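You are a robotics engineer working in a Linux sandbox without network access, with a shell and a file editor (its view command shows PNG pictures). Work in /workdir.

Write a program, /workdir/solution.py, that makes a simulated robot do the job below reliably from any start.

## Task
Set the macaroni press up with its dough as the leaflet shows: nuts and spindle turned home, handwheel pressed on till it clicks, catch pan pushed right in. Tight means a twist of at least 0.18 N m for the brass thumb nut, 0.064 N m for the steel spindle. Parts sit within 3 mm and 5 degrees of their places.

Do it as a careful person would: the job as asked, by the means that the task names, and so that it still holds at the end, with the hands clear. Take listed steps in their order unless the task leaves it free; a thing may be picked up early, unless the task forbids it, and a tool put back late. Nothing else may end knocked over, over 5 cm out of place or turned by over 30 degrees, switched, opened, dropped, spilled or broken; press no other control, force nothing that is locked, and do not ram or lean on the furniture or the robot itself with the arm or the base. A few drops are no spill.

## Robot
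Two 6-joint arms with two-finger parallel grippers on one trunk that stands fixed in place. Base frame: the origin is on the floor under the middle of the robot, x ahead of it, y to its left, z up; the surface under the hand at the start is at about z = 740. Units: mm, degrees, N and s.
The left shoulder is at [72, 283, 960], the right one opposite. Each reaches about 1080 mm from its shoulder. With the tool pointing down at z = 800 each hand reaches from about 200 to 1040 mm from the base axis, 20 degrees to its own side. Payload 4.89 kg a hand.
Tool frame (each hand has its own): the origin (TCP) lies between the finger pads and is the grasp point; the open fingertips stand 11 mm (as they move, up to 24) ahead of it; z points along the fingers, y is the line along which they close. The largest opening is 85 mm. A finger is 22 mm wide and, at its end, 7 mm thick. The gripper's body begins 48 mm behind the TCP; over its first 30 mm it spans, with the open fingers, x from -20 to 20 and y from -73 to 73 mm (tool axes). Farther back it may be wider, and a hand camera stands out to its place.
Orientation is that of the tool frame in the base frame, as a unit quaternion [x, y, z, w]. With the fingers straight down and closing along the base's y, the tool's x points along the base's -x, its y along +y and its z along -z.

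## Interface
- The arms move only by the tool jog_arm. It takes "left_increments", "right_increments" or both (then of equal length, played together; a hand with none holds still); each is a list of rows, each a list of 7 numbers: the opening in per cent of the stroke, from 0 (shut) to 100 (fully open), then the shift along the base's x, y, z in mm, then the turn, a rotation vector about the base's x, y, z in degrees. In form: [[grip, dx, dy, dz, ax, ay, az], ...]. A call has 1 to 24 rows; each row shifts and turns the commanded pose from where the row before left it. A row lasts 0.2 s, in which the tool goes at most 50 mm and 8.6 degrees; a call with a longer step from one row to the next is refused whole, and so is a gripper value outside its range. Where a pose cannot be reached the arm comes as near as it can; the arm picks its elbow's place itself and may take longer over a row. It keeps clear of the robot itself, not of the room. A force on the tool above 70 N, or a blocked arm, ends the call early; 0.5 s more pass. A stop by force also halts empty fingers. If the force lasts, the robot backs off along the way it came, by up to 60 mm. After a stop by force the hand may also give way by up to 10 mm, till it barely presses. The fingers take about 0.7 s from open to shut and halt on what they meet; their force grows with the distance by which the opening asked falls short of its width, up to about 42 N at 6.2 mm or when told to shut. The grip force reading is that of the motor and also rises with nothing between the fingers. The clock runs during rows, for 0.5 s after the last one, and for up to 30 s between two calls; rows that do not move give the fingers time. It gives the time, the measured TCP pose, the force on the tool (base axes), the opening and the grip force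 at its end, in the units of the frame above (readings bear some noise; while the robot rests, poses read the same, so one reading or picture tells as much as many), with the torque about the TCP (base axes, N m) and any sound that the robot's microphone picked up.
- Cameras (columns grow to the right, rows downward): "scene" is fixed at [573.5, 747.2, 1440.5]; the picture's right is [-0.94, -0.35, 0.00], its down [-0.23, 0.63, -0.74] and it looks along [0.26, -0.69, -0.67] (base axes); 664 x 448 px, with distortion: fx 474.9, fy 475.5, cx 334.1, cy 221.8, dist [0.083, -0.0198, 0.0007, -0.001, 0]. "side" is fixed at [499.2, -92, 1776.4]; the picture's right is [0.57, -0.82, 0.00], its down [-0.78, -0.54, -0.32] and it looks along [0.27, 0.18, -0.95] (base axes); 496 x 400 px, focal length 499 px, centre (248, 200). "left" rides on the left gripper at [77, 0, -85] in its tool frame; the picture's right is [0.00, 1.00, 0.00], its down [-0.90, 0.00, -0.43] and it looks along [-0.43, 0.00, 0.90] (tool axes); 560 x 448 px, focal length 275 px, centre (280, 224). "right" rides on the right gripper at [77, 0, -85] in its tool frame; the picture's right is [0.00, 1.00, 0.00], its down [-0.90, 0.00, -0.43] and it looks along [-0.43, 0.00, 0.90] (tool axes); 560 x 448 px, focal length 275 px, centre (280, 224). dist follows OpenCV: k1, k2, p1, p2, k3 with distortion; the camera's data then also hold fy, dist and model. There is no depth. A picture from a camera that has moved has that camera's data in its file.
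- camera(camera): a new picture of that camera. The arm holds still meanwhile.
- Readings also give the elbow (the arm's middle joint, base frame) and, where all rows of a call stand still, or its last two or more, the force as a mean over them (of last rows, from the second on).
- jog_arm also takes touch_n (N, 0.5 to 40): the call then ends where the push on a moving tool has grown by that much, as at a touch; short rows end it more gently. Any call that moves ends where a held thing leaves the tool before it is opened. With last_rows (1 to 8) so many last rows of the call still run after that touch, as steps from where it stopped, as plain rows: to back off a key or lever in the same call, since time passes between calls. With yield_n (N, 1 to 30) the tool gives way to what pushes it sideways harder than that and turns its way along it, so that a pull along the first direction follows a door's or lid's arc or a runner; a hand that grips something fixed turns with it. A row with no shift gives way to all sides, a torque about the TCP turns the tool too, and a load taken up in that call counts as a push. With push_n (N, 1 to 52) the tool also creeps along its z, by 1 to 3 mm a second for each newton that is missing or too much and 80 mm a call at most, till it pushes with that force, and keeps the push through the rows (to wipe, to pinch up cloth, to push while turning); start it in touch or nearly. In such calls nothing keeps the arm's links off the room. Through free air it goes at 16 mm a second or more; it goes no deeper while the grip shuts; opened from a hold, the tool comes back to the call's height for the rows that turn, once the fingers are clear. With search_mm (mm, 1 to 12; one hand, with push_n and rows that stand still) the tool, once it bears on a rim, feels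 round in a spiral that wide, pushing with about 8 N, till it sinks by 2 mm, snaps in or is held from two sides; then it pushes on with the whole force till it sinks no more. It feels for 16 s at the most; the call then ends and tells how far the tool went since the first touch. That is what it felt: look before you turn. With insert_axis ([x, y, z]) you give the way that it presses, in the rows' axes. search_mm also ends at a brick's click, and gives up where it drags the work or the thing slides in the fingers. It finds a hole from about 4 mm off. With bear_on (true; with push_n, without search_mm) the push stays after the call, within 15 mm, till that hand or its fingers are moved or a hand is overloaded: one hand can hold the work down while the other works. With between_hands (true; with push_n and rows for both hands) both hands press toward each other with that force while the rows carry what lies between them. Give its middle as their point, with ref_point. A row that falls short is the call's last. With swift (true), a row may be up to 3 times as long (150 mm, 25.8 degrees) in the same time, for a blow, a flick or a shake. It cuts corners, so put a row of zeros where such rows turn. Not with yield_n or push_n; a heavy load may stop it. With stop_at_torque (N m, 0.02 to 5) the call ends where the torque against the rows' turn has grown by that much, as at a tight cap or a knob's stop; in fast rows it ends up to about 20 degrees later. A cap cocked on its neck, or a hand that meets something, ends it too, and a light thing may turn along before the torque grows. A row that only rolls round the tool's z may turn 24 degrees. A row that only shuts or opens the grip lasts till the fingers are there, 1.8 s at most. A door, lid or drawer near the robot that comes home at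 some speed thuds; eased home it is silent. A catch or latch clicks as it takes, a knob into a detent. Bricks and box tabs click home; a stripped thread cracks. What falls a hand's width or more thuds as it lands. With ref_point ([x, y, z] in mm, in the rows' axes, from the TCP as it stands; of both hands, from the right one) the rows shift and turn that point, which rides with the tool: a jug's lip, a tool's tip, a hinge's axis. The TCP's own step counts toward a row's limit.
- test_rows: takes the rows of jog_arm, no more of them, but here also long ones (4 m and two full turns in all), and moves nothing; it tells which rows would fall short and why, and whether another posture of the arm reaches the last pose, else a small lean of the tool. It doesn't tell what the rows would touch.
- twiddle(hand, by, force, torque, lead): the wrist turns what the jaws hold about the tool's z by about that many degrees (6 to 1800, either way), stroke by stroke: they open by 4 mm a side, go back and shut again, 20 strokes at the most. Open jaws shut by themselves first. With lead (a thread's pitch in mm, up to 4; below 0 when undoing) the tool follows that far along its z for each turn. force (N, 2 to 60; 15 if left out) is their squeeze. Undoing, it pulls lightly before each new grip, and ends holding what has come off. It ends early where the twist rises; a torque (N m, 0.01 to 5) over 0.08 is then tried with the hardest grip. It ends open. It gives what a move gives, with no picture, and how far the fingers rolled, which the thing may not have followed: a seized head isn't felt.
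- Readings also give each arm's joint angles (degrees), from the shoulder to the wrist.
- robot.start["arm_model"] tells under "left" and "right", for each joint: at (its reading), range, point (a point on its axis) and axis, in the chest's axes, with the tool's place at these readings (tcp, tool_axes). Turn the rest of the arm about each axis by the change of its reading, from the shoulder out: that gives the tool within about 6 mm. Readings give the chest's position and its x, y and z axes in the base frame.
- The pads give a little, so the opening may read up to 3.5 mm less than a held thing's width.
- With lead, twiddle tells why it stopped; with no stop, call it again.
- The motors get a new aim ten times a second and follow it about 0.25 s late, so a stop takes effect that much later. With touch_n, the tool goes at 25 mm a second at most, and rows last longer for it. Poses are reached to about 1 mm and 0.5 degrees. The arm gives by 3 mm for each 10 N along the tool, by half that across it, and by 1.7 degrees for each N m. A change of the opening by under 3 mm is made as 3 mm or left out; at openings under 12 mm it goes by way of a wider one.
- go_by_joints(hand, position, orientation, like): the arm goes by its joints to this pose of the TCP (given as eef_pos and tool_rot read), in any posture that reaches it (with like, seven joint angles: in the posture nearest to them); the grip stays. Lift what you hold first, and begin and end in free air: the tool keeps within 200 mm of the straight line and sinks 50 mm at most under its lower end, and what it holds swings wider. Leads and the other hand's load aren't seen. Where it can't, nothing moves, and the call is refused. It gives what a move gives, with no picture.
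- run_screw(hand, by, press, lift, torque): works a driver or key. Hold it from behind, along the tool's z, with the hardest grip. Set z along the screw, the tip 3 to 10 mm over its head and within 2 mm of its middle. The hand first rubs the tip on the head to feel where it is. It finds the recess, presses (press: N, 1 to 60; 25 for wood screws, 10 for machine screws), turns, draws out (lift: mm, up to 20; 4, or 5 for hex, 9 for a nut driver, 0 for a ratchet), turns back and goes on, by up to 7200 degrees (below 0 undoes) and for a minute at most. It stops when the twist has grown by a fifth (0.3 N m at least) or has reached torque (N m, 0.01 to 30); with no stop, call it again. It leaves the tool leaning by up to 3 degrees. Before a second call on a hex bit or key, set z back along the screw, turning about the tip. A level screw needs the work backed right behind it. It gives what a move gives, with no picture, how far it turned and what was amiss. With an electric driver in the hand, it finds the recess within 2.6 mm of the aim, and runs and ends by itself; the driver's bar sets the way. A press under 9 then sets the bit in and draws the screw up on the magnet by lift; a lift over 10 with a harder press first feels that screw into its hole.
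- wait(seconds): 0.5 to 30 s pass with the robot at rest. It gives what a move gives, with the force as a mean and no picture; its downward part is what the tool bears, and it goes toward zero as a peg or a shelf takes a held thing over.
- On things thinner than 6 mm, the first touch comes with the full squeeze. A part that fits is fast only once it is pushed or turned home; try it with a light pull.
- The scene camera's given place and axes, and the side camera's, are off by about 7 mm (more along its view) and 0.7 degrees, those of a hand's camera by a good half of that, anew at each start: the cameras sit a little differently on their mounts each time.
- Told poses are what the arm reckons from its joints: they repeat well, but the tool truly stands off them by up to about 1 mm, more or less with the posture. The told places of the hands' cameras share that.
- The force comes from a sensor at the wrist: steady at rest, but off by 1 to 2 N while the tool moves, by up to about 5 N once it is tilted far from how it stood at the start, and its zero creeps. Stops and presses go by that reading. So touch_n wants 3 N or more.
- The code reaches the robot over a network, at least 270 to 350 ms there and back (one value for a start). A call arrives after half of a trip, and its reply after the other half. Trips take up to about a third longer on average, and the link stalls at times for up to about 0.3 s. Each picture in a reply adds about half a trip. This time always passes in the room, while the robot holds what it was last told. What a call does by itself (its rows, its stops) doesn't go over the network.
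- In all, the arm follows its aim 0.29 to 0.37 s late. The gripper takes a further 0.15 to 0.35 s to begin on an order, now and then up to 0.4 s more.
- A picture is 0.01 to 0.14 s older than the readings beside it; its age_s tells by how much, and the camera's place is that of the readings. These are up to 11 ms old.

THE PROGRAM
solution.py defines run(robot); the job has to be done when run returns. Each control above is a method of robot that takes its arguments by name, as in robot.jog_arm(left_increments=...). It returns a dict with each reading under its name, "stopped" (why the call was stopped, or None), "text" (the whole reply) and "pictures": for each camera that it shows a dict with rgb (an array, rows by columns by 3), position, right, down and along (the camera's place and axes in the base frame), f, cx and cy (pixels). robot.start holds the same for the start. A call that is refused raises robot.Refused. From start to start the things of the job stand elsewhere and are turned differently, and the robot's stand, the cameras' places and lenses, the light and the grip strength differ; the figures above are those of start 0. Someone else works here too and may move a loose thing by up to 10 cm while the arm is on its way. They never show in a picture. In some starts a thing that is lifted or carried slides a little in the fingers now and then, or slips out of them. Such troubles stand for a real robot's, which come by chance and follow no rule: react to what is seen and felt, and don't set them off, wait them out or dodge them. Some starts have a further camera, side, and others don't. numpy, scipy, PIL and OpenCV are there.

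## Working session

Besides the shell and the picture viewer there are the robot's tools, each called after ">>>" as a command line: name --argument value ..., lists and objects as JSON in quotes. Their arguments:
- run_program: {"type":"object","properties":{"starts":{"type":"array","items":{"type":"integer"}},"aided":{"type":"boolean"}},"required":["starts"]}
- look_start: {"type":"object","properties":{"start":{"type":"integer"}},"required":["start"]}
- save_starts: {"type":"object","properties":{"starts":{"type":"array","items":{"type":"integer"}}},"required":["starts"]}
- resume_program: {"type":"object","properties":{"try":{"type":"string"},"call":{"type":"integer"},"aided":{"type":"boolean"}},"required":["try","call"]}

Start 0 reads:
time_s: 0.0
left_eef_pos: [521.3, 325.9, 1102.2]
left_tool_rot: [0.0, 1.0, 0.0, -0.001]
left_contact_force: [0.0, 0.0, 0.0]
left_moment: [0.0, 0.0, 0.0]
left_gripper_width: 85.1
left_finger_force: 0.0
left_joint angles: [-5.0, -5.2, 0.0, 100.9, 95.6, 90.0, -5.0]
left_elbow: [22.0, 410.0, 1382.9]
right_eef_pos: [531.1, -180.6, 1026.4]
right_tool_rot: [0.0, 1.0, 0.0, 0.001]
right_contact_force: [0.0, 0.0, 0.0]
right_moment: [0.0, 0.0, 0.0]
right_gripper_width: 85.1
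right_finger_force: 0.0
right_joint angles: [12.2, 4.9, 0.0, 102.3, 107.2, 90.0, 12.3]
right_elbow: [94.2, -405.9, 1383.0]
chest position: [-0.1, 0.1, 959.8]
chest axes: [[1.0, 0.0, 0.0], [0.0, 1.0, 0.0], [0.0, 0.0, 1.0]]
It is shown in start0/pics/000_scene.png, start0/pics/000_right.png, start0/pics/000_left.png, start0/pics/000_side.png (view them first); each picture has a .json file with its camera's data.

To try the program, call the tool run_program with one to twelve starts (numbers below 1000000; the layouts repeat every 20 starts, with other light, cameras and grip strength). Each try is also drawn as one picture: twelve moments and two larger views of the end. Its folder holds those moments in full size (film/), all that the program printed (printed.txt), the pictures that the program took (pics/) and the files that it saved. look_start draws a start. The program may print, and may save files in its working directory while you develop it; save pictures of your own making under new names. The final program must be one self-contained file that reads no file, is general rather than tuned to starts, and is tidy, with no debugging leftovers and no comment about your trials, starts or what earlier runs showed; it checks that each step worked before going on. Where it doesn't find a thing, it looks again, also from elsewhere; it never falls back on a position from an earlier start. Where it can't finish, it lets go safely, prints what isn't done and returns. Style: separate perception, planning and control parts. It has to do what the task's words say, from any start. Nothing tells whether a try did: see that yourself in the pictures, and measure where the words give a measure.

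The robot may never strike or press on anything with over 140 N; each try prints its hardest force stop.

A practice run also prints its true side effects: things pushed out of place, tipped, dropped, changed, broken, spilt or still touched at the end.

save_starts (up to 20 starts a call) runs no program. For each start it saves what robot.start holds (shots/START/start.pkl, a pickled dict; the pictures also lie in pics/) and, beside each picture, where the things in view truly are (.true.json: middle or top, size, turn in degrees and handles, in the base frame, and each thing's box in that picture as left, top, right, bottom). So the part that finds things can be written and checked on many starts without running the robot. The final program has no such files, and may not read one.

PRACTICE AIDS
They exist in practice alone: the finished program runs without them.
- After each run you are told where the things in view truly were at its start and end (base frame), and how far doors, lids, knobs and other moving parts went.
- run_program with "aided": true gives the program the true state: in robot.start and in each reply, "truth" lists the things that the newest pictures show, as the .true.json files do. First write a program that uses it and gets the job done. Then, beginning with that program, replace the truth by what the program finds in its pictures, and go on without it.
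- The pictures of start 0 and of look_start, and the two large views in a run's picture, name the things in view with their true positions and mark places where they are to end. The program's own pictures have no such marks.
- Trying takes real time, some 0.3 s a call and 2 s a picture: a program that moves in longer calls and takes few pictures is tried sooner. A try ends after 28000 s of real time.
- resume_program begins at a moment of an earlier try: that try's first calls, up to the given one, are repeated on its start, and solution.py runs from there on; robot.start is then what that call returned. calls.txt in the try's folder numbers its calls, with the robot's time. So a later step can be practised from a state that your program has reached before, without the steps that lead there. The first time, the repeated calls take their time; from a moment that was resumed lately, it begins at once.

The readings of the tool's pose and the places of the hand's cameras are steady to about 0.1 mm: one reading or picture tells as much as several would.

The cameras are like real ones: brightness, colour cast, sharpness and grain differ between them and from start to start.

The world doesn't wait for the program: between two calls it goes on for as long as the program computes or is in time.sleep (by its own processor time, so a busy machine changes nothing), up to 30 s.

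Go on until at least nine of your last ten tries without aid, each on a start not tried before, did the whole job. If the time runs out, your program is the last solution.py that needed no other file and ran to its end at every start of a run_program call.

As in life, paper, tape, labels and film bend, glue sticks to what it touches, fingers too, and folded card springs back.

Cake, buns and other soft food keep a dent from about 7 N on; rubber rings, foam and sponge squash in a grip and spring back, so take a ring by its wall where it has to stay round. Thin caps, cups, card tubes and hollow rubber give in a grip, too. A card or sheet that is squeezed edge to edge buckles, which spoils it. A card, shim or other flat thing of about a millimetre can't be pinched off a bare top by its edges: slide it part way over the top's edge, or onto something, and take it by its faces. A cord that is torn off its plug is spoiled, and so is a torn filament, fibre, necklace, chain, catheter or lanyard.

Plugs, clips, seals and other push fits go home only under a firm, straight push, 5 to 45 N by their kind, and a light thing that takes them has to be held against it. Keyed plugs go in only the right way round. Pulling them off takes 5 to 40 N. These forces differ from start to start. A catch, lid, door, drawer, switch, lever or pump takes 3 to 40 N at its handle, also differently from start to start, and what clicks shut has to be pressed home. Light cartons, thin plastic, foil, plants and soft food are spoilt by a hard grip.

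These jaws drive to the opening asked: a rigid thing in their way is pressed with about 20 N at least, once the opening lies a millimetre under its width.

```bash
cd /workdir; ls -laR . | head -50; cat start0/pics/*.json; nproc; free -g; python3 -c "import numpy, scipy, cv2, PIL; print(numpy.__version__, scipy.__version__, cv2.__version__, PIL.__version__)"; python3 --version; pip list 2>/dev/null
```

```text
.:
total 16
drwxr-xr-x  4 agent agent 4096 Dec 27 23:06 .
drwxr-xr-x 22 root  root  4096 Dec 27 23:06 ..
drwxr-xr-x  2 agent agent 4096 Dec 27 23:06 pics
drwxr-xr-x  3 agent agent 4096 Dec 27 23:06 start0

./pics:
total 8
drwxr-xr-x 2 agent agent 4096 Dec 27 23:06 .
drwxr-xr-x 4 agent agent 4096 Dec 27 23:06 ..

./start0:
total 12
drwxr-xr-x 3 agent agent 4096 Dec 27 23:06 .
drwxr-xr-x 4 agent agent 4096 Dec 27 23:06 ..
drwxr-xr-x 2 agent agent 4096 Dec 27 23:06 pics

./start0/pics:
total 1448
drwxr-xr-x 2 agent agent   4096 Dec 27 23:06 .
drwxr-xr-x 3 agent agent   4096 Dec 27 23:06 ..
-rw-r--r-- 1 agent agent    193 Jan  1  1970 000_left.json
-rw-r--r-- 1 agent agent 338727 Jan  1  1970 000_left.png
-rw-r--r-- 1 agent agent    195 Jan  1  1970 000_right.json
-rw-r--r-- 1 agent agent 315524 Jan  1  1970 000_right.png
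-rw-r--r-- 1 agent agent    273 Jan  1  1970 000_scene.json
-rw-r--r-- 1 agent agent 474640 Jan  1  1970 000_scene.png
-rw-r--r-- 1 agent agent    194 Jan  1  1970 000_side.json
-rw-r--r-- 1 agent agent 322287 Jan  1  1970 000_side.png
{"position": [443.8, 325.0, 1187.1], "right": [0.0003, 1.0, 0.0004], "down": [0.9035, -0.0004, 0.4287], "along": [0.4287, 0.0002, -0.9035], "f": 275.4, "cx": 280.0, "cy": 224.0, "age_s": 0.114}{"position": [453.6, -179.8, 1111.4], "right": [0.0005, 1.0, 0.0002], "down": [0.9024, -0.0005, 0.4309], "along": [0.4309, -0.0001, -0.9024], "f": 275.4, "cx": 280.0, "cy": 224.0, "age_s": 0.125}{"position": [573.5, 747.2, 1440.5], "right": [-0.9381, -0.3465, 0.0], "down": [-0.2331, 0.631, -0.7399], "along": [0.2564, -0.6941, -0.6727], "f": 474.9, "cx": 334.1, "cy": 221.8, "fy": 475.5, "dist": [0.083, -0.0198, 0.0007, -0.001, 0], "model": "radial", "age_s": 0.125}{"position": [499.2, -92.0, 1776.4], "right": [0.5707, -0.8212, 0.0], "down": [-0.7771, -0.54, -0.3233], "along": [0.2655, 0.1845, -0.9463], "f": 499.1, "cx": 248.0, "cy": 200.0, "age_s": 0.125}2
               total        used        free      shared  buff/cache   available
Mem:               3           0           3           0           0           3
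Swap:              0           0           0
2.3.5 1.16.1 4.12.0 12.3.0
Python 3.13.15
```

View /workdir/start0/pics/000_scene.png

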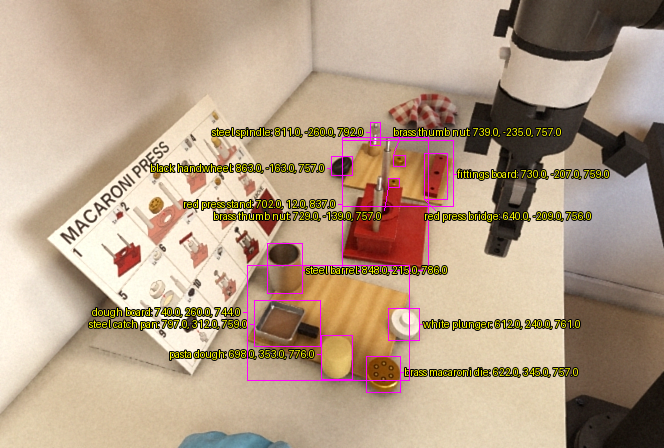

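View /workdir/start0/pics/000_right.png

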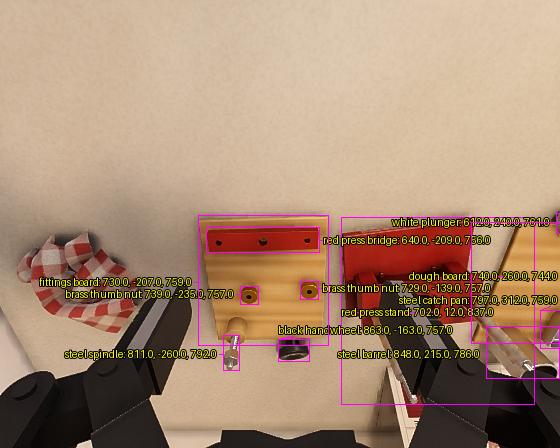

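View /workdir/start0/pics/000_left.png

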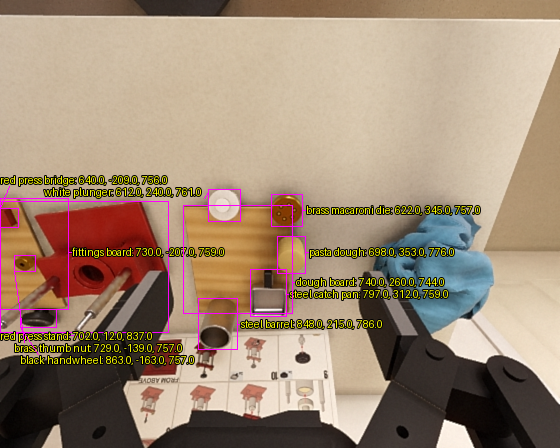

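View /workdir/start0/pics/000_side.png

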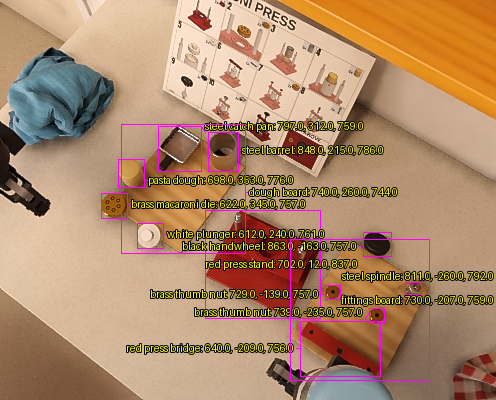

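>>> save_starts --starts '[0,1,2,3,4,5,6,7,8,9,10,11,12,13,14,15,16,17,18,19]'

```text
shots/0: start.pkl, pics/000_scene.true.json, pics/000_right.true.json, pics/000_left.true.json, pics/000_side.true.json
shots/1: start.pkl, pics/000_scene.true.json, pics/000_right.true.json, pics/000_left.true.json, pics/000_side.true.json
shots/2: start.pkl, pics/000_scene.true.json, pics/000_right.true.json, pics/000_left.true.json, pics/000_side.true.json
shots/3: start.pkl, pics/000_scene.true.json, pics/000_right.true.json, pics/000_left.true.json, pics/000_side.true.json
shots/4: start.pkl, pics/000_scene.true.json, pics/000_right.true.json, pics/000_left.true.json, pics/000_side.true.json
shots/5: start.pkl, pics/000_scene.true.json, pics/000_right.true.json, pics/000_left.true.json, pics/000_side.true.json
shots/6: start.pkl, pics/000_scene.true.json, pics/000_right.true.json, pics/000_left.true.json, pics/000_side.true.json
shots/7: start.pkl, pics/000_scene.true.json, pics/000_right.true.json, pics/000_left.true.json, pics/000_side.true.json
shots/8: start.pkl, pics/000_scene.true.json, pics/000_right.true.json, pics/000_left.true.json, pics/000_side.true.json
shots/9: start.pkl, pics/000_scene.true.json, pics/000_right.true.json, pics/000_left.true.json, pics/000_side.true.json
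shots/10: start.pkl, pics/000_scene.true.json, pics/000_right.true.json, pics/000_left.true.json, pics/000_side.true.json
shots/11: start.pkl, pics/000_scene.true.json, pics/000_right.true.json, pics/000_left.true.json, pics/000_side.true.json
shots/12: start.pkl, pics/000_scene.true.json, pics/000_right.true.json, pics/000_left.true.json, pics/000_side.true.json
shots/13: start.pkl, pics/000_scene.true.json, pics/000_right.true.json, pics/000_left.true.json, pics/000_side.true.json
shots/14: start.pkl, pics/000_scene.true.json, pics/000_right.true.json, pics/000_left.true.json, pics/000_side.true.json
shots/15: start.pkl, pics/000_scene.true.json, pics/000_right.true.json, pics/000_left.true.json, pics/000_side.true.json
shots/16: start.pkl, pics/000_scene.true.json, pics/000_right.true.json, pics/000_left.true.json, pics/000_side.true.json
shots/17: start.pkl, pics/000_scene.true.json, pics/000_right.true.json, pics/000_left.true.json, pics/000_side.true.json
shots/18: start.pkl, pics/000_scene.true.json, pics/000_right.true.json, pics/000_left.true.json, pics/000_side.true.json
shots/19: start.pkl, pics/000_scene.true.json, pics/000_right.true.json, pics/000_left.true.json, pics/000_side.true.json
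```

```bash
cd /workdir; ls shots/0 shots/0/pics; for c in scene right left side; do echo $c; cat shots/0/pics/000_$c.true.json; echo; done; python3 -c "
import pickle
d=pickle.load(open('shots/0/start.pkl','rb'))
for k,v in d.items():
    if k=='pictures':
        for c,p in v.items(): print(c,{kk:(vv if kk!='rgb' else vv.shape) for kk,vv in p.items()})
    else: print(k,repr(v))
"
```

```text
shots/0:
pics
start.pkl

shots/0/pics:
000_left.json
000_left.png
000_left.true.json
000_right.json
000_right.png
000_right.true.json
000_scene.json
000_scene.png
000_scene.true.json
000_side.json
000_side.png
000_side.true.json
scene
{"time_s": 0.0, "things": [{"name": "red press stand", "centre": [702.0, 12.0, 837.0], "size": [190.0, 160.0, 195.0], "yaw": -82.0, "tilt": 0, "foot_top_z": [740.0, 935.0], "box": [342, 137, 428, 270]}, {"name": "brass macaroni die", "centre": [622.0, 345.0, 757.0], "size": [53.0, 53.0, 16.0], "yaw": 104.0, "tilt": 0, "foot_top_z": [749.0, 765.0], "box": [366, 356, 400, 392]}, {"name": "steel barrel", "centre": [848.0, 215.0, 786.0], "size": [60.0, 60.0, 75.0], "yaw": -46.0, "tilt": 0, "foot_top_z": [749.0, 824.0], "box": [267, 243, 302, 293]}, {"name": "pasta dough", "centre": [698.0, 353.0, 776.0], "size": [48.0, 48.0, 55.0], "yaw": -169.0, "tilt": 0, "foot_top_z": [749.0, 804.0], "box": [321, 335, 352, 379]}, {"name": "white plunger", "centre": [612.0, 240.0, 761.0], "size": [52.0, 52.0, 29.0], "yaw": 141.0, "tilt": 18, "foot_top_z": [736.0, 786.0], "box": [388, 308, 419, 340]}, {"name": "red press bridge", "centre": [640.0, -209.0, 756.0], "size": [160.0, 30.0, 14.0], "yaw": -88.0, "tilt": 0, "foot_top_z": [749.0, 763.0], "box": [424, 153, 447, 199]}, {"name": "steel catch pan", "centre": [797.0, 312.0, 759.0], "size": [70.0, 105.0, 20.0], "yaw":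 -90.0, "tilt": 0, "foot_top_z": [749.0, 769.0], "box": [254, 300, 320, 346]}, {"name": "brass thumb nut", "centre": [729.0, -139.0, 757.0], "size": [28.0, 28.0, 16.0], "yaw": -78.0, "tilt": 0, "foot_top_z": [749.0, 765.0], "box": [388, 178, 399, 187]}, {"name": "brass thumb nut", "centre": [739.0, -235.0, 757.0], "size": [28.0, 28.0, 16.0], "yaw": -106.0, "tilt": 0, "foot_top_z": [749.0, 765.0], "box": [393, 155, 405, 166]}, {"name": "steel spindle", "centre": [811.0, -260.0, 792.0], "size": [21.0, 24.0, 87.0], "yaw": -88.0, "tilt": 0, "foot_top_z": [749.0, 836.0], "box": [370, 122, 380, 145]}, {"name": "black handwheel", "centre": [863.0, -163.0, 757.0], "size": [56.0, 56.0, 26.0], "yaw": 84.0, "tilt": 27, "foot_top_z": [729.0, 785.0], "box": [331, 156, 352, 175]}, {"name": "fittings board", "centre": [730.0, -207.0, 759.0], "size": [190.0, 240.0, 39.0], "yaw": -88.0, "tilt": 0, "foot_top_z": [740.0, 779.0], "box": [342, 140, 453, 206]}, {"name": "dough board", "centre": [740.0, 260.0, 744.0], "size": [190.0, 240.0, 9.0], "yaw": -90.0, "tilt": 0, "foot_top_z": [740.0, 749.0], "box": [247, 265, 409, 380]}]}
right
{"time_s": 0.0, "things": [{"name": "red press stand", "centre": [702.0, 12.0, 837.0], "size": [190.0, 160.0, 195.0], "yaw": -82.0, "tilt": 0, "foot_top_z": [740.0, 935.0], "box": [341, 217, 534, 404]}, {"name": "brass macaroni die", "centre": [622.0, 345.0, 757.0], "size": [53.0, 53.0, 16.0], "yaw": 104.0, "tilt": 0, "foot_top_z": [749.0, 765.0]}, {"name": "steel barrel", "centre": [848.0, 215.0, 786.0], "size": [60.0, 60.0, 75.0], "yaw": -46.0, "tilt": 0, "foot_top_z": [749.0, 824.0], "box": [486, 326, 559, 378]}, {"name": "pasta dough", "centre": [698.0, 353.0, 776.0], "size": [48.0, 48.0, 55.0], "yaw": -169.0, "tilt": 0, "foot_top_z": [749.0, 804.0]}, {"name":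 "white plunger", "centre": [612.0, 240.0, 761.0], "size": [52.0, 52.0, 29.0], "yaw": 141.0, "tilt": 18, "foot_top_z": [736.0, 786.0], "box": [556, 213, 560, 233]}, {"name": "red press bridge", "centre": [640.0, -209.0, 756.0], "size": [160.0, 30.0, 14.0], "yaw": -88.0, "tilt": 0, "foot_top_z": [749.0, 763.0], "box": [206, 227, 319, 252]}, {"name": "steel catch pan", "centre": [797.0, 312.0, 759.0], "size": [70.0, 105.0, 20.0], "yaw": -90.0, "tilt": 0, "foot_top_z": [749.0, 769.0], "box": [540, 310, 560, 348]}, {"name": "brass thumb nut", "centre": [729.0, -139.0, 757.0], "size": [28.0, 28.0, 16.0], "yaw": -78.0, "tilt": 0, "foot_top_z": [749.0, 765.0], "box": [300, 281, 318, 299]}, {"name": "brass thumb nut", "centre": [739.0, -235.0, 757.0], "size": [28.0, 28.0, 16.0], "yaw": -106.0, "tilt": 0, "foot_top_z": [749.0, 765.0], "box": [240, 286, 258, 304]}, {"name": "steel spindle", "centre": [811.0, -260.0, 792.0], "size": [21.0, 24.0, 87.0], "yaw": -88.0, "tilt": 0, "foot_top_z": [749.0, 836.0], "box": [223, 335, 239, 370]}, {"name": "black handwheel", "centre": [863.0, -163.0, 757.0], "size": [56.0, 56.0, 26.0], "yaw": 84.0, "tilt": 27, "foot_top_z": [729.0, 785.0], "box": [278, 339, 309, 361]}, {"name": "fittings board", "centre": [730.0, -207.0, 759.0], "size": [190.0, 240.0, 39.0], "yaw": -88.0, "tilt": 0, "foot_top_z": [740.0, 779.0], "box": [198, 215, 328, 345]}, {"name": "dough board", "centre": [740.0, 260.0, 744.0], "size": [190.0, 240.0, 9.0], "yaw": -90.0, "tilt": 0, "foot_top_z": [740.0, 749.0], "box": [471, 222, 560, 343]}]}
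left
{"time_s": 0.0, "things": [{"name": "red press stand", "centre": [702.0, 12.0, 837.0], "size": [190.0, 160.0, 195.0], "yaw": -82.0, "tilt": 0, "foot_top_z": [740.0, 935.0], "box": [0, 201, 168, 332]}, {"name": "brass macaroni die", "centre": [622.0, 345.0, 757.0], "size": [53.0, 53.0, 16.0], "yaw": 104.0, "tilt": 0, "foot_top_z": [749.0, 765.0], "box": [271, 194, 302, 226]}, {"name": "steel barrel", "centre": [848.0, 215.0, 786.0], "size": [60.0, 60.0, 75.0], "yaw": -46.0, "tilt": 0, "foot_top_z": [749.0, 824.0], "box": [198, 298, 237, 349]}, {"name": "pasta dough", "centre": [698.0, 353.0, 776.0], "size": [48.0, 48.0, 55.0], "yaw": -169.0, "tilt": 0, "foot_top_z": [749.0, 804.0], "box": [277, 236, 305, 273]}, {"name": "white plunger", "centre": [612.0, 240.0, 761.0], "size": [52.0, 52.0, 29.0], "yaw": 141.0, "tilt": 18, "foot_top_z": [736.0, 786.0], "box": [208, 189, 240, 221]}, {"name": "red press bridge", "centre": [640.0, -209.0, 756.0], "size": [160.0, 30.0, 14.0], "yaw": -88.0, "tilt": 0, "foot_top_z": [749.0, 763.0], "box": [0, 208, 18, 227]}, {"name": "steel catch pan", "centre": [797.0, 312.0, 759.0], "size": [70.0, 105.0, 20.0], "yaw": -90.0, "tilt": 0, "foot_top_z": [749.0, 769.0], "box": [250, 269, 286, 316]}, {"name": "brass thumb nut", "centre": [729.0, -139.0, 757.0], "size": [28.0, 28.0, 16.0], "yaw": -78.0, "tilt": 0, "foot_top_z": [749.0, 765.0], "box": [14, 255, 35, 271]}, {"name": "brass thumb nut", "centre": [739.0, -235.0, 757.0], "size": [28.0, 28.0, 16.0], "yaw": -106.0, "tilt": 0, "foot_top_z": [749.0, 765.0]}, {"name": "steel spindle", "centre": [811.0, -260.0, 792.0], "size": [21.0, 24.0, 87.0], "yaw": -88.0, "tilt": 0, "foot_top_z": [749.0, 836.0]}, {"name": "black handwheel", "centre": [863.0, -163.0, 757.0], "size": [56.0, 56.0, 26.0],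 "yaw": 84.0, "tilt": 27, "foot_top_z": [729.0, 785.0], "box": [20, 309, 56, 327]}, {"name": "fittings board", "centre": [730.0, -207.0, 759.0], "size": [190.0, 240.0, 39.0], "yaw": -88.0, "tilt": 0, "foot_top_z": [740.0, 779.0], "box": [0, 198, 68, 309]}, {"name": "dough board", "centre": [740.0, 260.0, 744.0], "size": [190.0, 240.0, 9.0], "yaw": -90.0, "tilt": 0, "foot_top_z": [740.0, 749.0], "box": [183, 205, 292, 313]}]}
side
{"time_s": 0.0, "things": [{"name": "red press stand", "centre": [702.0, 12.0, 837.0], "size": [190.0, 160.0, 195.0], "yaw": -82.0, "tilt": 0, "foot_top_z": [740.0, 935.0], "box": [205, 210, 320, 318]}, {"name": "brass macaroni die", "centre": [622.0, 345.0, 757.0], "size": [53.0, 53.0, 16.0], "yaw": 104.0, "tilt": 0, "foot_top_z": [749.0, 765.0], "box": [101, 193, 127, 218]}, {"name": "steel barrel", "centre": [848.0, 215.0, 786.0], "size": [60.0, 60.0, 75.0], "yaw": -46.0, "tilt": 0, "foot_top_z": [749.0, 824.0], "box": [208, 132, 238, 171]}, {"name": "pasta dough", "centre": [698.0, 353.0, 776.0], "size": [48.0, 48.0, 55.0], "yaw": -169.0, "tilt": 0, "foot_top_z": [749.0, 804.0], "box": [118, 159, 144, 187]}, {"name": "white plunger", "centre": [612.0, 240.0, 761.0], "size": [52.0, 52.0, 29.0], "yaw": 141.0, "tilt": 18, "foot_top_z": [736.0, 786.0], "box": [137, 223, 163, 248]}, {"name": "red press bridge", "centre": [640.0, -209.0, 756.0], "size": [160.0, 30.0, 14.0], "yaw": -88.0, "tilt": 0, "foot_top_z": [749.0, 763.0], "box": [300, 321, 380, 376]}, {"name": "steel catch pan", "centre": [797.0, 312.0, 759.0], "size": [70.0, 105.0, 20.0], "yaw": -90.0, "tilt": 0, "foot_top_z": [749.0, 769.0], "box": [158, 126, 201, 171]}, {"name": "brass thumb nut", "centre": [729.0, -139.0, 757.0], "size": [28.0, 28.0, 16.0], "yaw": -78.0, "tilt": 0, "foot_top_z":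 [749.0, 765.0], "box": [325, 285, 340, 299]}, {"name": "brass thumb nut", "centre": [739.0, -235.0, 757.0], "size": [28.0, 28.0, 16.0], "yaw": -106.0, "tilt": 0, "foot_top_z": [749.0, 765.0], "box": [369, 308, 384, 323]}, {"name": "steel spindle", "centre": [811.0, -260.0, 792.0], "size": [21.0, 24.0, 87.0], "yaw": -88.0, "tilt": 0, "foot_top_z": [749.0, 836.0], "box": [405, 282, 421, 294]}, {"name": "black handwheel", "centre": [863.0, -163.0, 757.0], "size": [56.0, 56.0, 26.0], "yaw": 84.0, "tilt": 27, "foot_top_z": [729.0, 785.0], "box": [363, 232, 391, 256]}, {"name": "fittings board", "centre": [730.0, -207.0, 759.0], "size": [190.0, 240.0, 39.0], "yaw": -88.0, "tilt": 0, "foot_top_z": [740.0, 779.0], "box": [290, 239, 429, 380]}, {"name": "dough board", "centre": [740.0, 260.0, 744.0], "size": [190.0, 240.0, 9.0], "yaw": -90.0, "tilt": 0, "foot_top_z": [740.0, 749.0], "box": [121, 124, 245, 253]}]}
stopped None
text 'time_s: 0.0\nleft_eef_pos: [521.3, 325.9, 1102.2]\nleft_tool_rot: [0.0, 1.0, 0.0, -0.001]\nleft_contact_force: [0.0, 0.0, 0.0]\nleft_moment: [0.0, 0.0, 0.0]\nleft_gripper_width: 85.1\nleft_finger_force: 0.0\nleft_joint angles: [-5.0, -5.2, 0.0, 100.9, 95.6, 90.0, -5.0]\nleft_elbow: [22.0, 410.0, 1382.9]\nright_eef_pos: [531.1, -180.6, 1026.4]\nright_tool_rot: [0.0, 1.0, 0.0, 0.001]\nright_contact_force: [0.0, 0.0, 0.0]\nright_moment: [0.0, 0.0, 0.0]\nright_gripper_width: 85.1\nright_finger_force: 0.0\nright_joint angles: [12.2, 4.9, 0.0, 102.3, 107.2, 90.0, 12.3]\nright_elbow: [94.2, -405.9, 1383.0]\nchest position: [-0.1, 0.1, 959.8]\nchest axes: [[1.0, 0.0, 0.0], [0.0, 1.0, 0.0], [0.0, 0.0, 1.0]]'
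time_s 0.0
left_eef_pos [521.3, 325.9, 1102.2]
left_tool_rot [0.0, 1.0, 0.0, -0.001]
left_contact_force [0.0, 0.0, 0.0]
left_moment [0.0, 0.0, 0.0]
left_gripper_width 85.1
left_finger_force 0.0
left_joint angles [-5.0, -5.2, 0.0, 100.9, 95.6, 90.0, -5.0]
left_elbow [22.0, 410.0, 1382.9]
right_eef_pos [531.1, -180.6, 1026.4]
right_tool_rot [0.0, 1.0, 0.0, 0.001]
right_contact_force [0.0, 0.0, 0.0]
right_moment [0.0, 0.0, 0.0]
right_gripper_width 85.1
right_finger_force 0.0
right_joint angles [12.2, 4.9, 0.0, 102.3, 107.2, 90.0, 12.3]
right_elbow [94.2, -405.9, 1383.0]
chest position [-0.1, 0.1, 959.8]
chest axes [[1.0, 0.0, 0.0], [0.0, 1.0, 0.0], [0.0, 0.0, 1.0]]
scene {'position': array([ 573.5,  747.2, 1440.5]), 'right': array([-0.9381, -0.3465,  0.    ]), 'down': array([-0.2331,  0.631 , -0.7399]), 'along': array([ 0.2564, -0.6941, -0.6727]), 'f': 474.9, 'cx': 334.1, 'cy': 221.8, 'fy': 475.5, 'dist': array([ 0.083 , -0.0198,  0.0007, -0.001 ,  0.    ]), 'model': 'radial', 'age_s': 0.125, 'rgb': (448, 664, 3)}
right {'position': array([ 453.6, -179.8, 1111.4]), 'right': array([5.e-04, 1.e+00, 2.e-04]), 'down': array([ 9.024e-01, -5.000e-04,  4.309e-01]), 'along': array([ 4.309e-01, -1.000e-04, -9.024e-01]), 'f': 275.4, 'cx': 280.0, 'cy': 224.0, 'age_s': 0.125, 'rgb': (448, 560, 3)}
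left {'position': array([ 443.8,  325. , 1187.1]), 'right': array([3.e-04, 1.e+00, 4.e-04]), 'down': array([ 9.035e-01, -4.000e-04,  4.287e-01]), 'along': array([ 4.287e-01,  2.000e-04, -9.035e-01]), 'f': 275.4, 'cx': 280.0, 'cy': 224.0, 'age_s': 0.114, 'rgb': (448, 560, 3)}
side {'position': array([ 499.2,  -92. , 1776.4]), 'right': array([ 0.5707, -0.8212,  0.    ]), 'down': array([-0.7771, -0.54  , -0.3233]), 'along': array([ 0.2655,  0.1845, -0.9463]), 'f': 499.1, 'cx': 248.0, 'cy': 200.0, 'age_s': 0.125, 'rgb': (400, 496, 3)}
arm_model {'left': {'at': [-4.95, -5.19, 0.0, 100.89, 95.65, 90.05, -4.96], 'range': [[-170.0, 170.0], [-95.0, 112.0], [0.0, 0.0], [2.0, 164.0], [-66.0, 273.0], [-170.0, 170.0], [-175.0, 175.0]], 'point': [[60.0, 420.0, 0.0], [71.9, 282.5, 0.0], [71.9, 282.5, 0.0], [22.3, 409.7, 423.3], [410.9, 443.4, 384.4], [421.9, 316.8, 384.4], [521.4, 325.6, 284.3]], 'axis': [[0.0, 0.0, -1.0], [-0.0863, 0.9963, 0.0], [0.0, 0.0, 0.0], [-0.0863, 0.9963, 0.0], [0.0863, -0.9963, 0.0], [0.9963, 0.0863, -0.0008], [0.0009, -0.0008, 1.0]], 'slides': [False, False, False, False, False, False, False], 'tcp': [521.3, 325.7, 142.2], 'tool_axes': [[-1.0, 0.0001, 0.0009], [0.0001, 1.0, 0.0008], [-0.0009, 0.0008, -1.0]]}, 'right': {'at': [12.23, 4.85, 0.0, 102.25, 107.2, 89.98, 12.25], 'range': [[-170.0, 170.0], [-95.0, 112.0], [0.0, 0.0], [2.0, 164.0], [-66.0, 273.0], [-170.0, 170.0], [-175.0, 175.0]], 'point': [[60.0, -420.0, 0.0], [30.8, -285.1, 0.0], [30.8, -285.1, 0.0], [93.6, -405.5, 423.5], [459.8, -326.2, 308.2], [432.9, -202.1, 308.2], [530.8, -180.8, 208.3]], 'axis': [[0.0, 0.0, 1.0], [-0.2118, 0.9773, 0.0], [0.0, 0.0, 0.0], [-0.2118, 0.9773, 0.0], [0.2118, -0.9773, 0.0], [-0.9773, -0.2118, -0.0016], [0.0015, 0.0007, -1.0]], 'slides': [False, False, False, False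, False, False, False], 'tcp': [531.0, -180.7, 66.3], 'tool_axes': [[-1.0, 0.0004, -0.0015], [0.0004, 1.0, 0.0007], [0.0015, 0.0007, -1.0]]}}
```

```bash
cd /workdir; mkdir -p v; cat > tools.py <<'EOF'
import pickle, json, numpy as np, cv2
from PIL import Image
def load(s): return pickle.load(open(f'/workdir/shots/{s}/start.pkl','rb'))
def truth(s): return json.load(open(f'/workdir/shots/{s}/pics/000_scene.true.json'))['things']
def save(name,img): Image.fromarray(np.ascontiguousarray(img)).save(f'/workdir/v/{name}.png')
def up(img,k): return cv2.resize(img,None,fx=k,fy=k,interpolation=cv2.INTER_CUBIC)
EOF
python3 -c "
from tools import *
for s in range(20):
    d=load(s); print(s,list(d['pictures']),d['left_eef_pos'],d['right_eef_pos'],d['chest position'], d['pictures']['scene']['position'], d['pictures']['scene']['rgb'].shape,d['pictures']['left']['f'])
    for t in truth(s): print('   ',t['name'],t['centre'],t['size'],t['yaw'],t['tilt'],t['foot_top_z'])
d=load(0)
save('a',up(d['pictures']['side']['rgb'][0:190,150:390],5))
save('b',up(d['pictures']['scene']['rgb'][80:400,30:470],3))
"
```

```text
0 ['scene', 'right', 'left', 'side'] [521.3, 325.9, 1102.2] [531.1, -180.6, 1026.4] [-0.1, 0.1, 959.8] [ 573.5  747.2 1440.5] (448, 664, 3) 275.4
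    red press stand [702.0, 12.0, 837.0] [190.0, 160.0, 195.0] -82.0 0 [740.0, 935.0]
    brass macaroni die [622.0, 345.0, 757.0] [53.0, 53.0, 16.0] 104.0 0 [749.0, 765.0]
    steel barrel [848.0, 215.0, 786.0] [60.0, 60.0, 75.0] -46.0 0 [749.0, 824.0]
    pasta dough [698.0, 353.0, 776.0] [48.0, 48.0, 55.0] -169.0 0 [749.0, 804.0]
    white plunger [612.0, 240.0, 761.0] [52.0, 52.0, 29.0] 141.0 18 [736.0, 786.0]
    red press bridge [640.0, -209.0, 756.0] [160.0, 30.0, 14.0] -88.0 0 [749.0, 763.0]
    steel catch pan [797.0, 312.0, 759.0] [70.0, 105.0, 20.0] -90.0 0 [749.0, 769.0]
    brass thumb nut [729.0, -139.0, 757.0] [28.0, 28.0, 16.0] -78.0 0 [749.0, 765.0]
    brass thumb nut [739.0, -235.0, 757.0] [28.0, 28.0, 16.0] -106.0 0 [749.0, 765.0]
    steel spindle [811.0, -260.0, 792.0] [21.0, 24.0, 87.0] -88.0 0 [749.0, 836.0]
    black handwheel [863.0, -163.0, 757.0] [56.0, 56.0, 26.0] 84.0 27 [729.0, 785.0]
    fittings board [730.0, -207.0, 759.0] [190.0, 240.0, 39.0] -88.0 0 [740.0, 779.0]
    dough board [740.0, 260.0, 744.0] [190.0, 240.0, 9.0] -90.0 0 [740.0, 749.0]
1 ['scene', 'right', 'left', 'side'] [551.2, 285.2, 1108.5] [519.4, -211.9, 1111.6] [-0.0, -0.1, 960.2] [ 136.8  636.2 1346.6] (448, 664, 3) 275.4
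    red press stand [593.0, -23.0, 837.0] [190.0, 160.0, 195.0] -7.0 0 [740.0, 935.0]
    brass macaroni die [491.0, 165.0, 757.0] [53.0, 53.0, 16.0] 83.0 0 [749.0, 765.0]
    steel barrel [668.0, 176.0, 786.0] [60.0, 60.0, 75.0] -95.0 0 [749.0, 824.0]
    pasta dough [494.0, 260.0, 776.0] [48.0, 48.0, 55.0] 179.0 0 [749.0, 804.0]
    white plunger [586.0, 184.0, 763.0] [52.0, 52.0, 29.0] -95.0 0 [749.0, 778.0]
    red press bridge [501.0, -274.0, 756.0] [160.0, 30.0, 14.0] -78.0 0 [749.0, 763.0]
    steel catch pan [637.0, 291.0, 759.0] [70.0, 105.0, 20.0] 49.0 0 [749.0, 769.0]
    brass thumb nut [551.0, -159.0, 752.0] [28.0, 28.0, 16.0] -114.0 52 [733.0, 771.0]
    brass thumb nut [552.0, -280.0, 757.0] [28.0, 28.0, 16.0] 72.0 0 [749.0, 765.0]
    steel spindle [679.0, -293.0, 792.0] [21.0, 24.0, 87.0] -78.0 0 [749.0, 836.0]
    black handwheel [669.0, -216.0, 762.0] [56.0, 56.0, 26.0] 43.0 0 [749.0, 775.0]
    dough board [588.0, 229.0, 744.0] [190.0, 240.0, 9.0] -95.0 0 [740.0, 749.0]
    fittings board [589.0, -256.0, 759.0] [190.0, 240.0, 39.0] -78.0 0 [740.0, 779.0]Traceback (most recent call last):
  File "<string>", line 5, in <module>
    for t in truth(s): print('   ',t['name'],t['centre'],t['size'],t['yaw'],t['tilt'],t['foot_top_z'])
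                                                         ~^^^^^^^^
KeyError: 'size'
```

View /workdir/v/a.png

```text
The path /workdir/v/a.png does not exist. Please provide a valid path.
```

View /workdir/v/b.png

```text
The path /workdir/v/b.png does not exist. Please provide a valid path.
```

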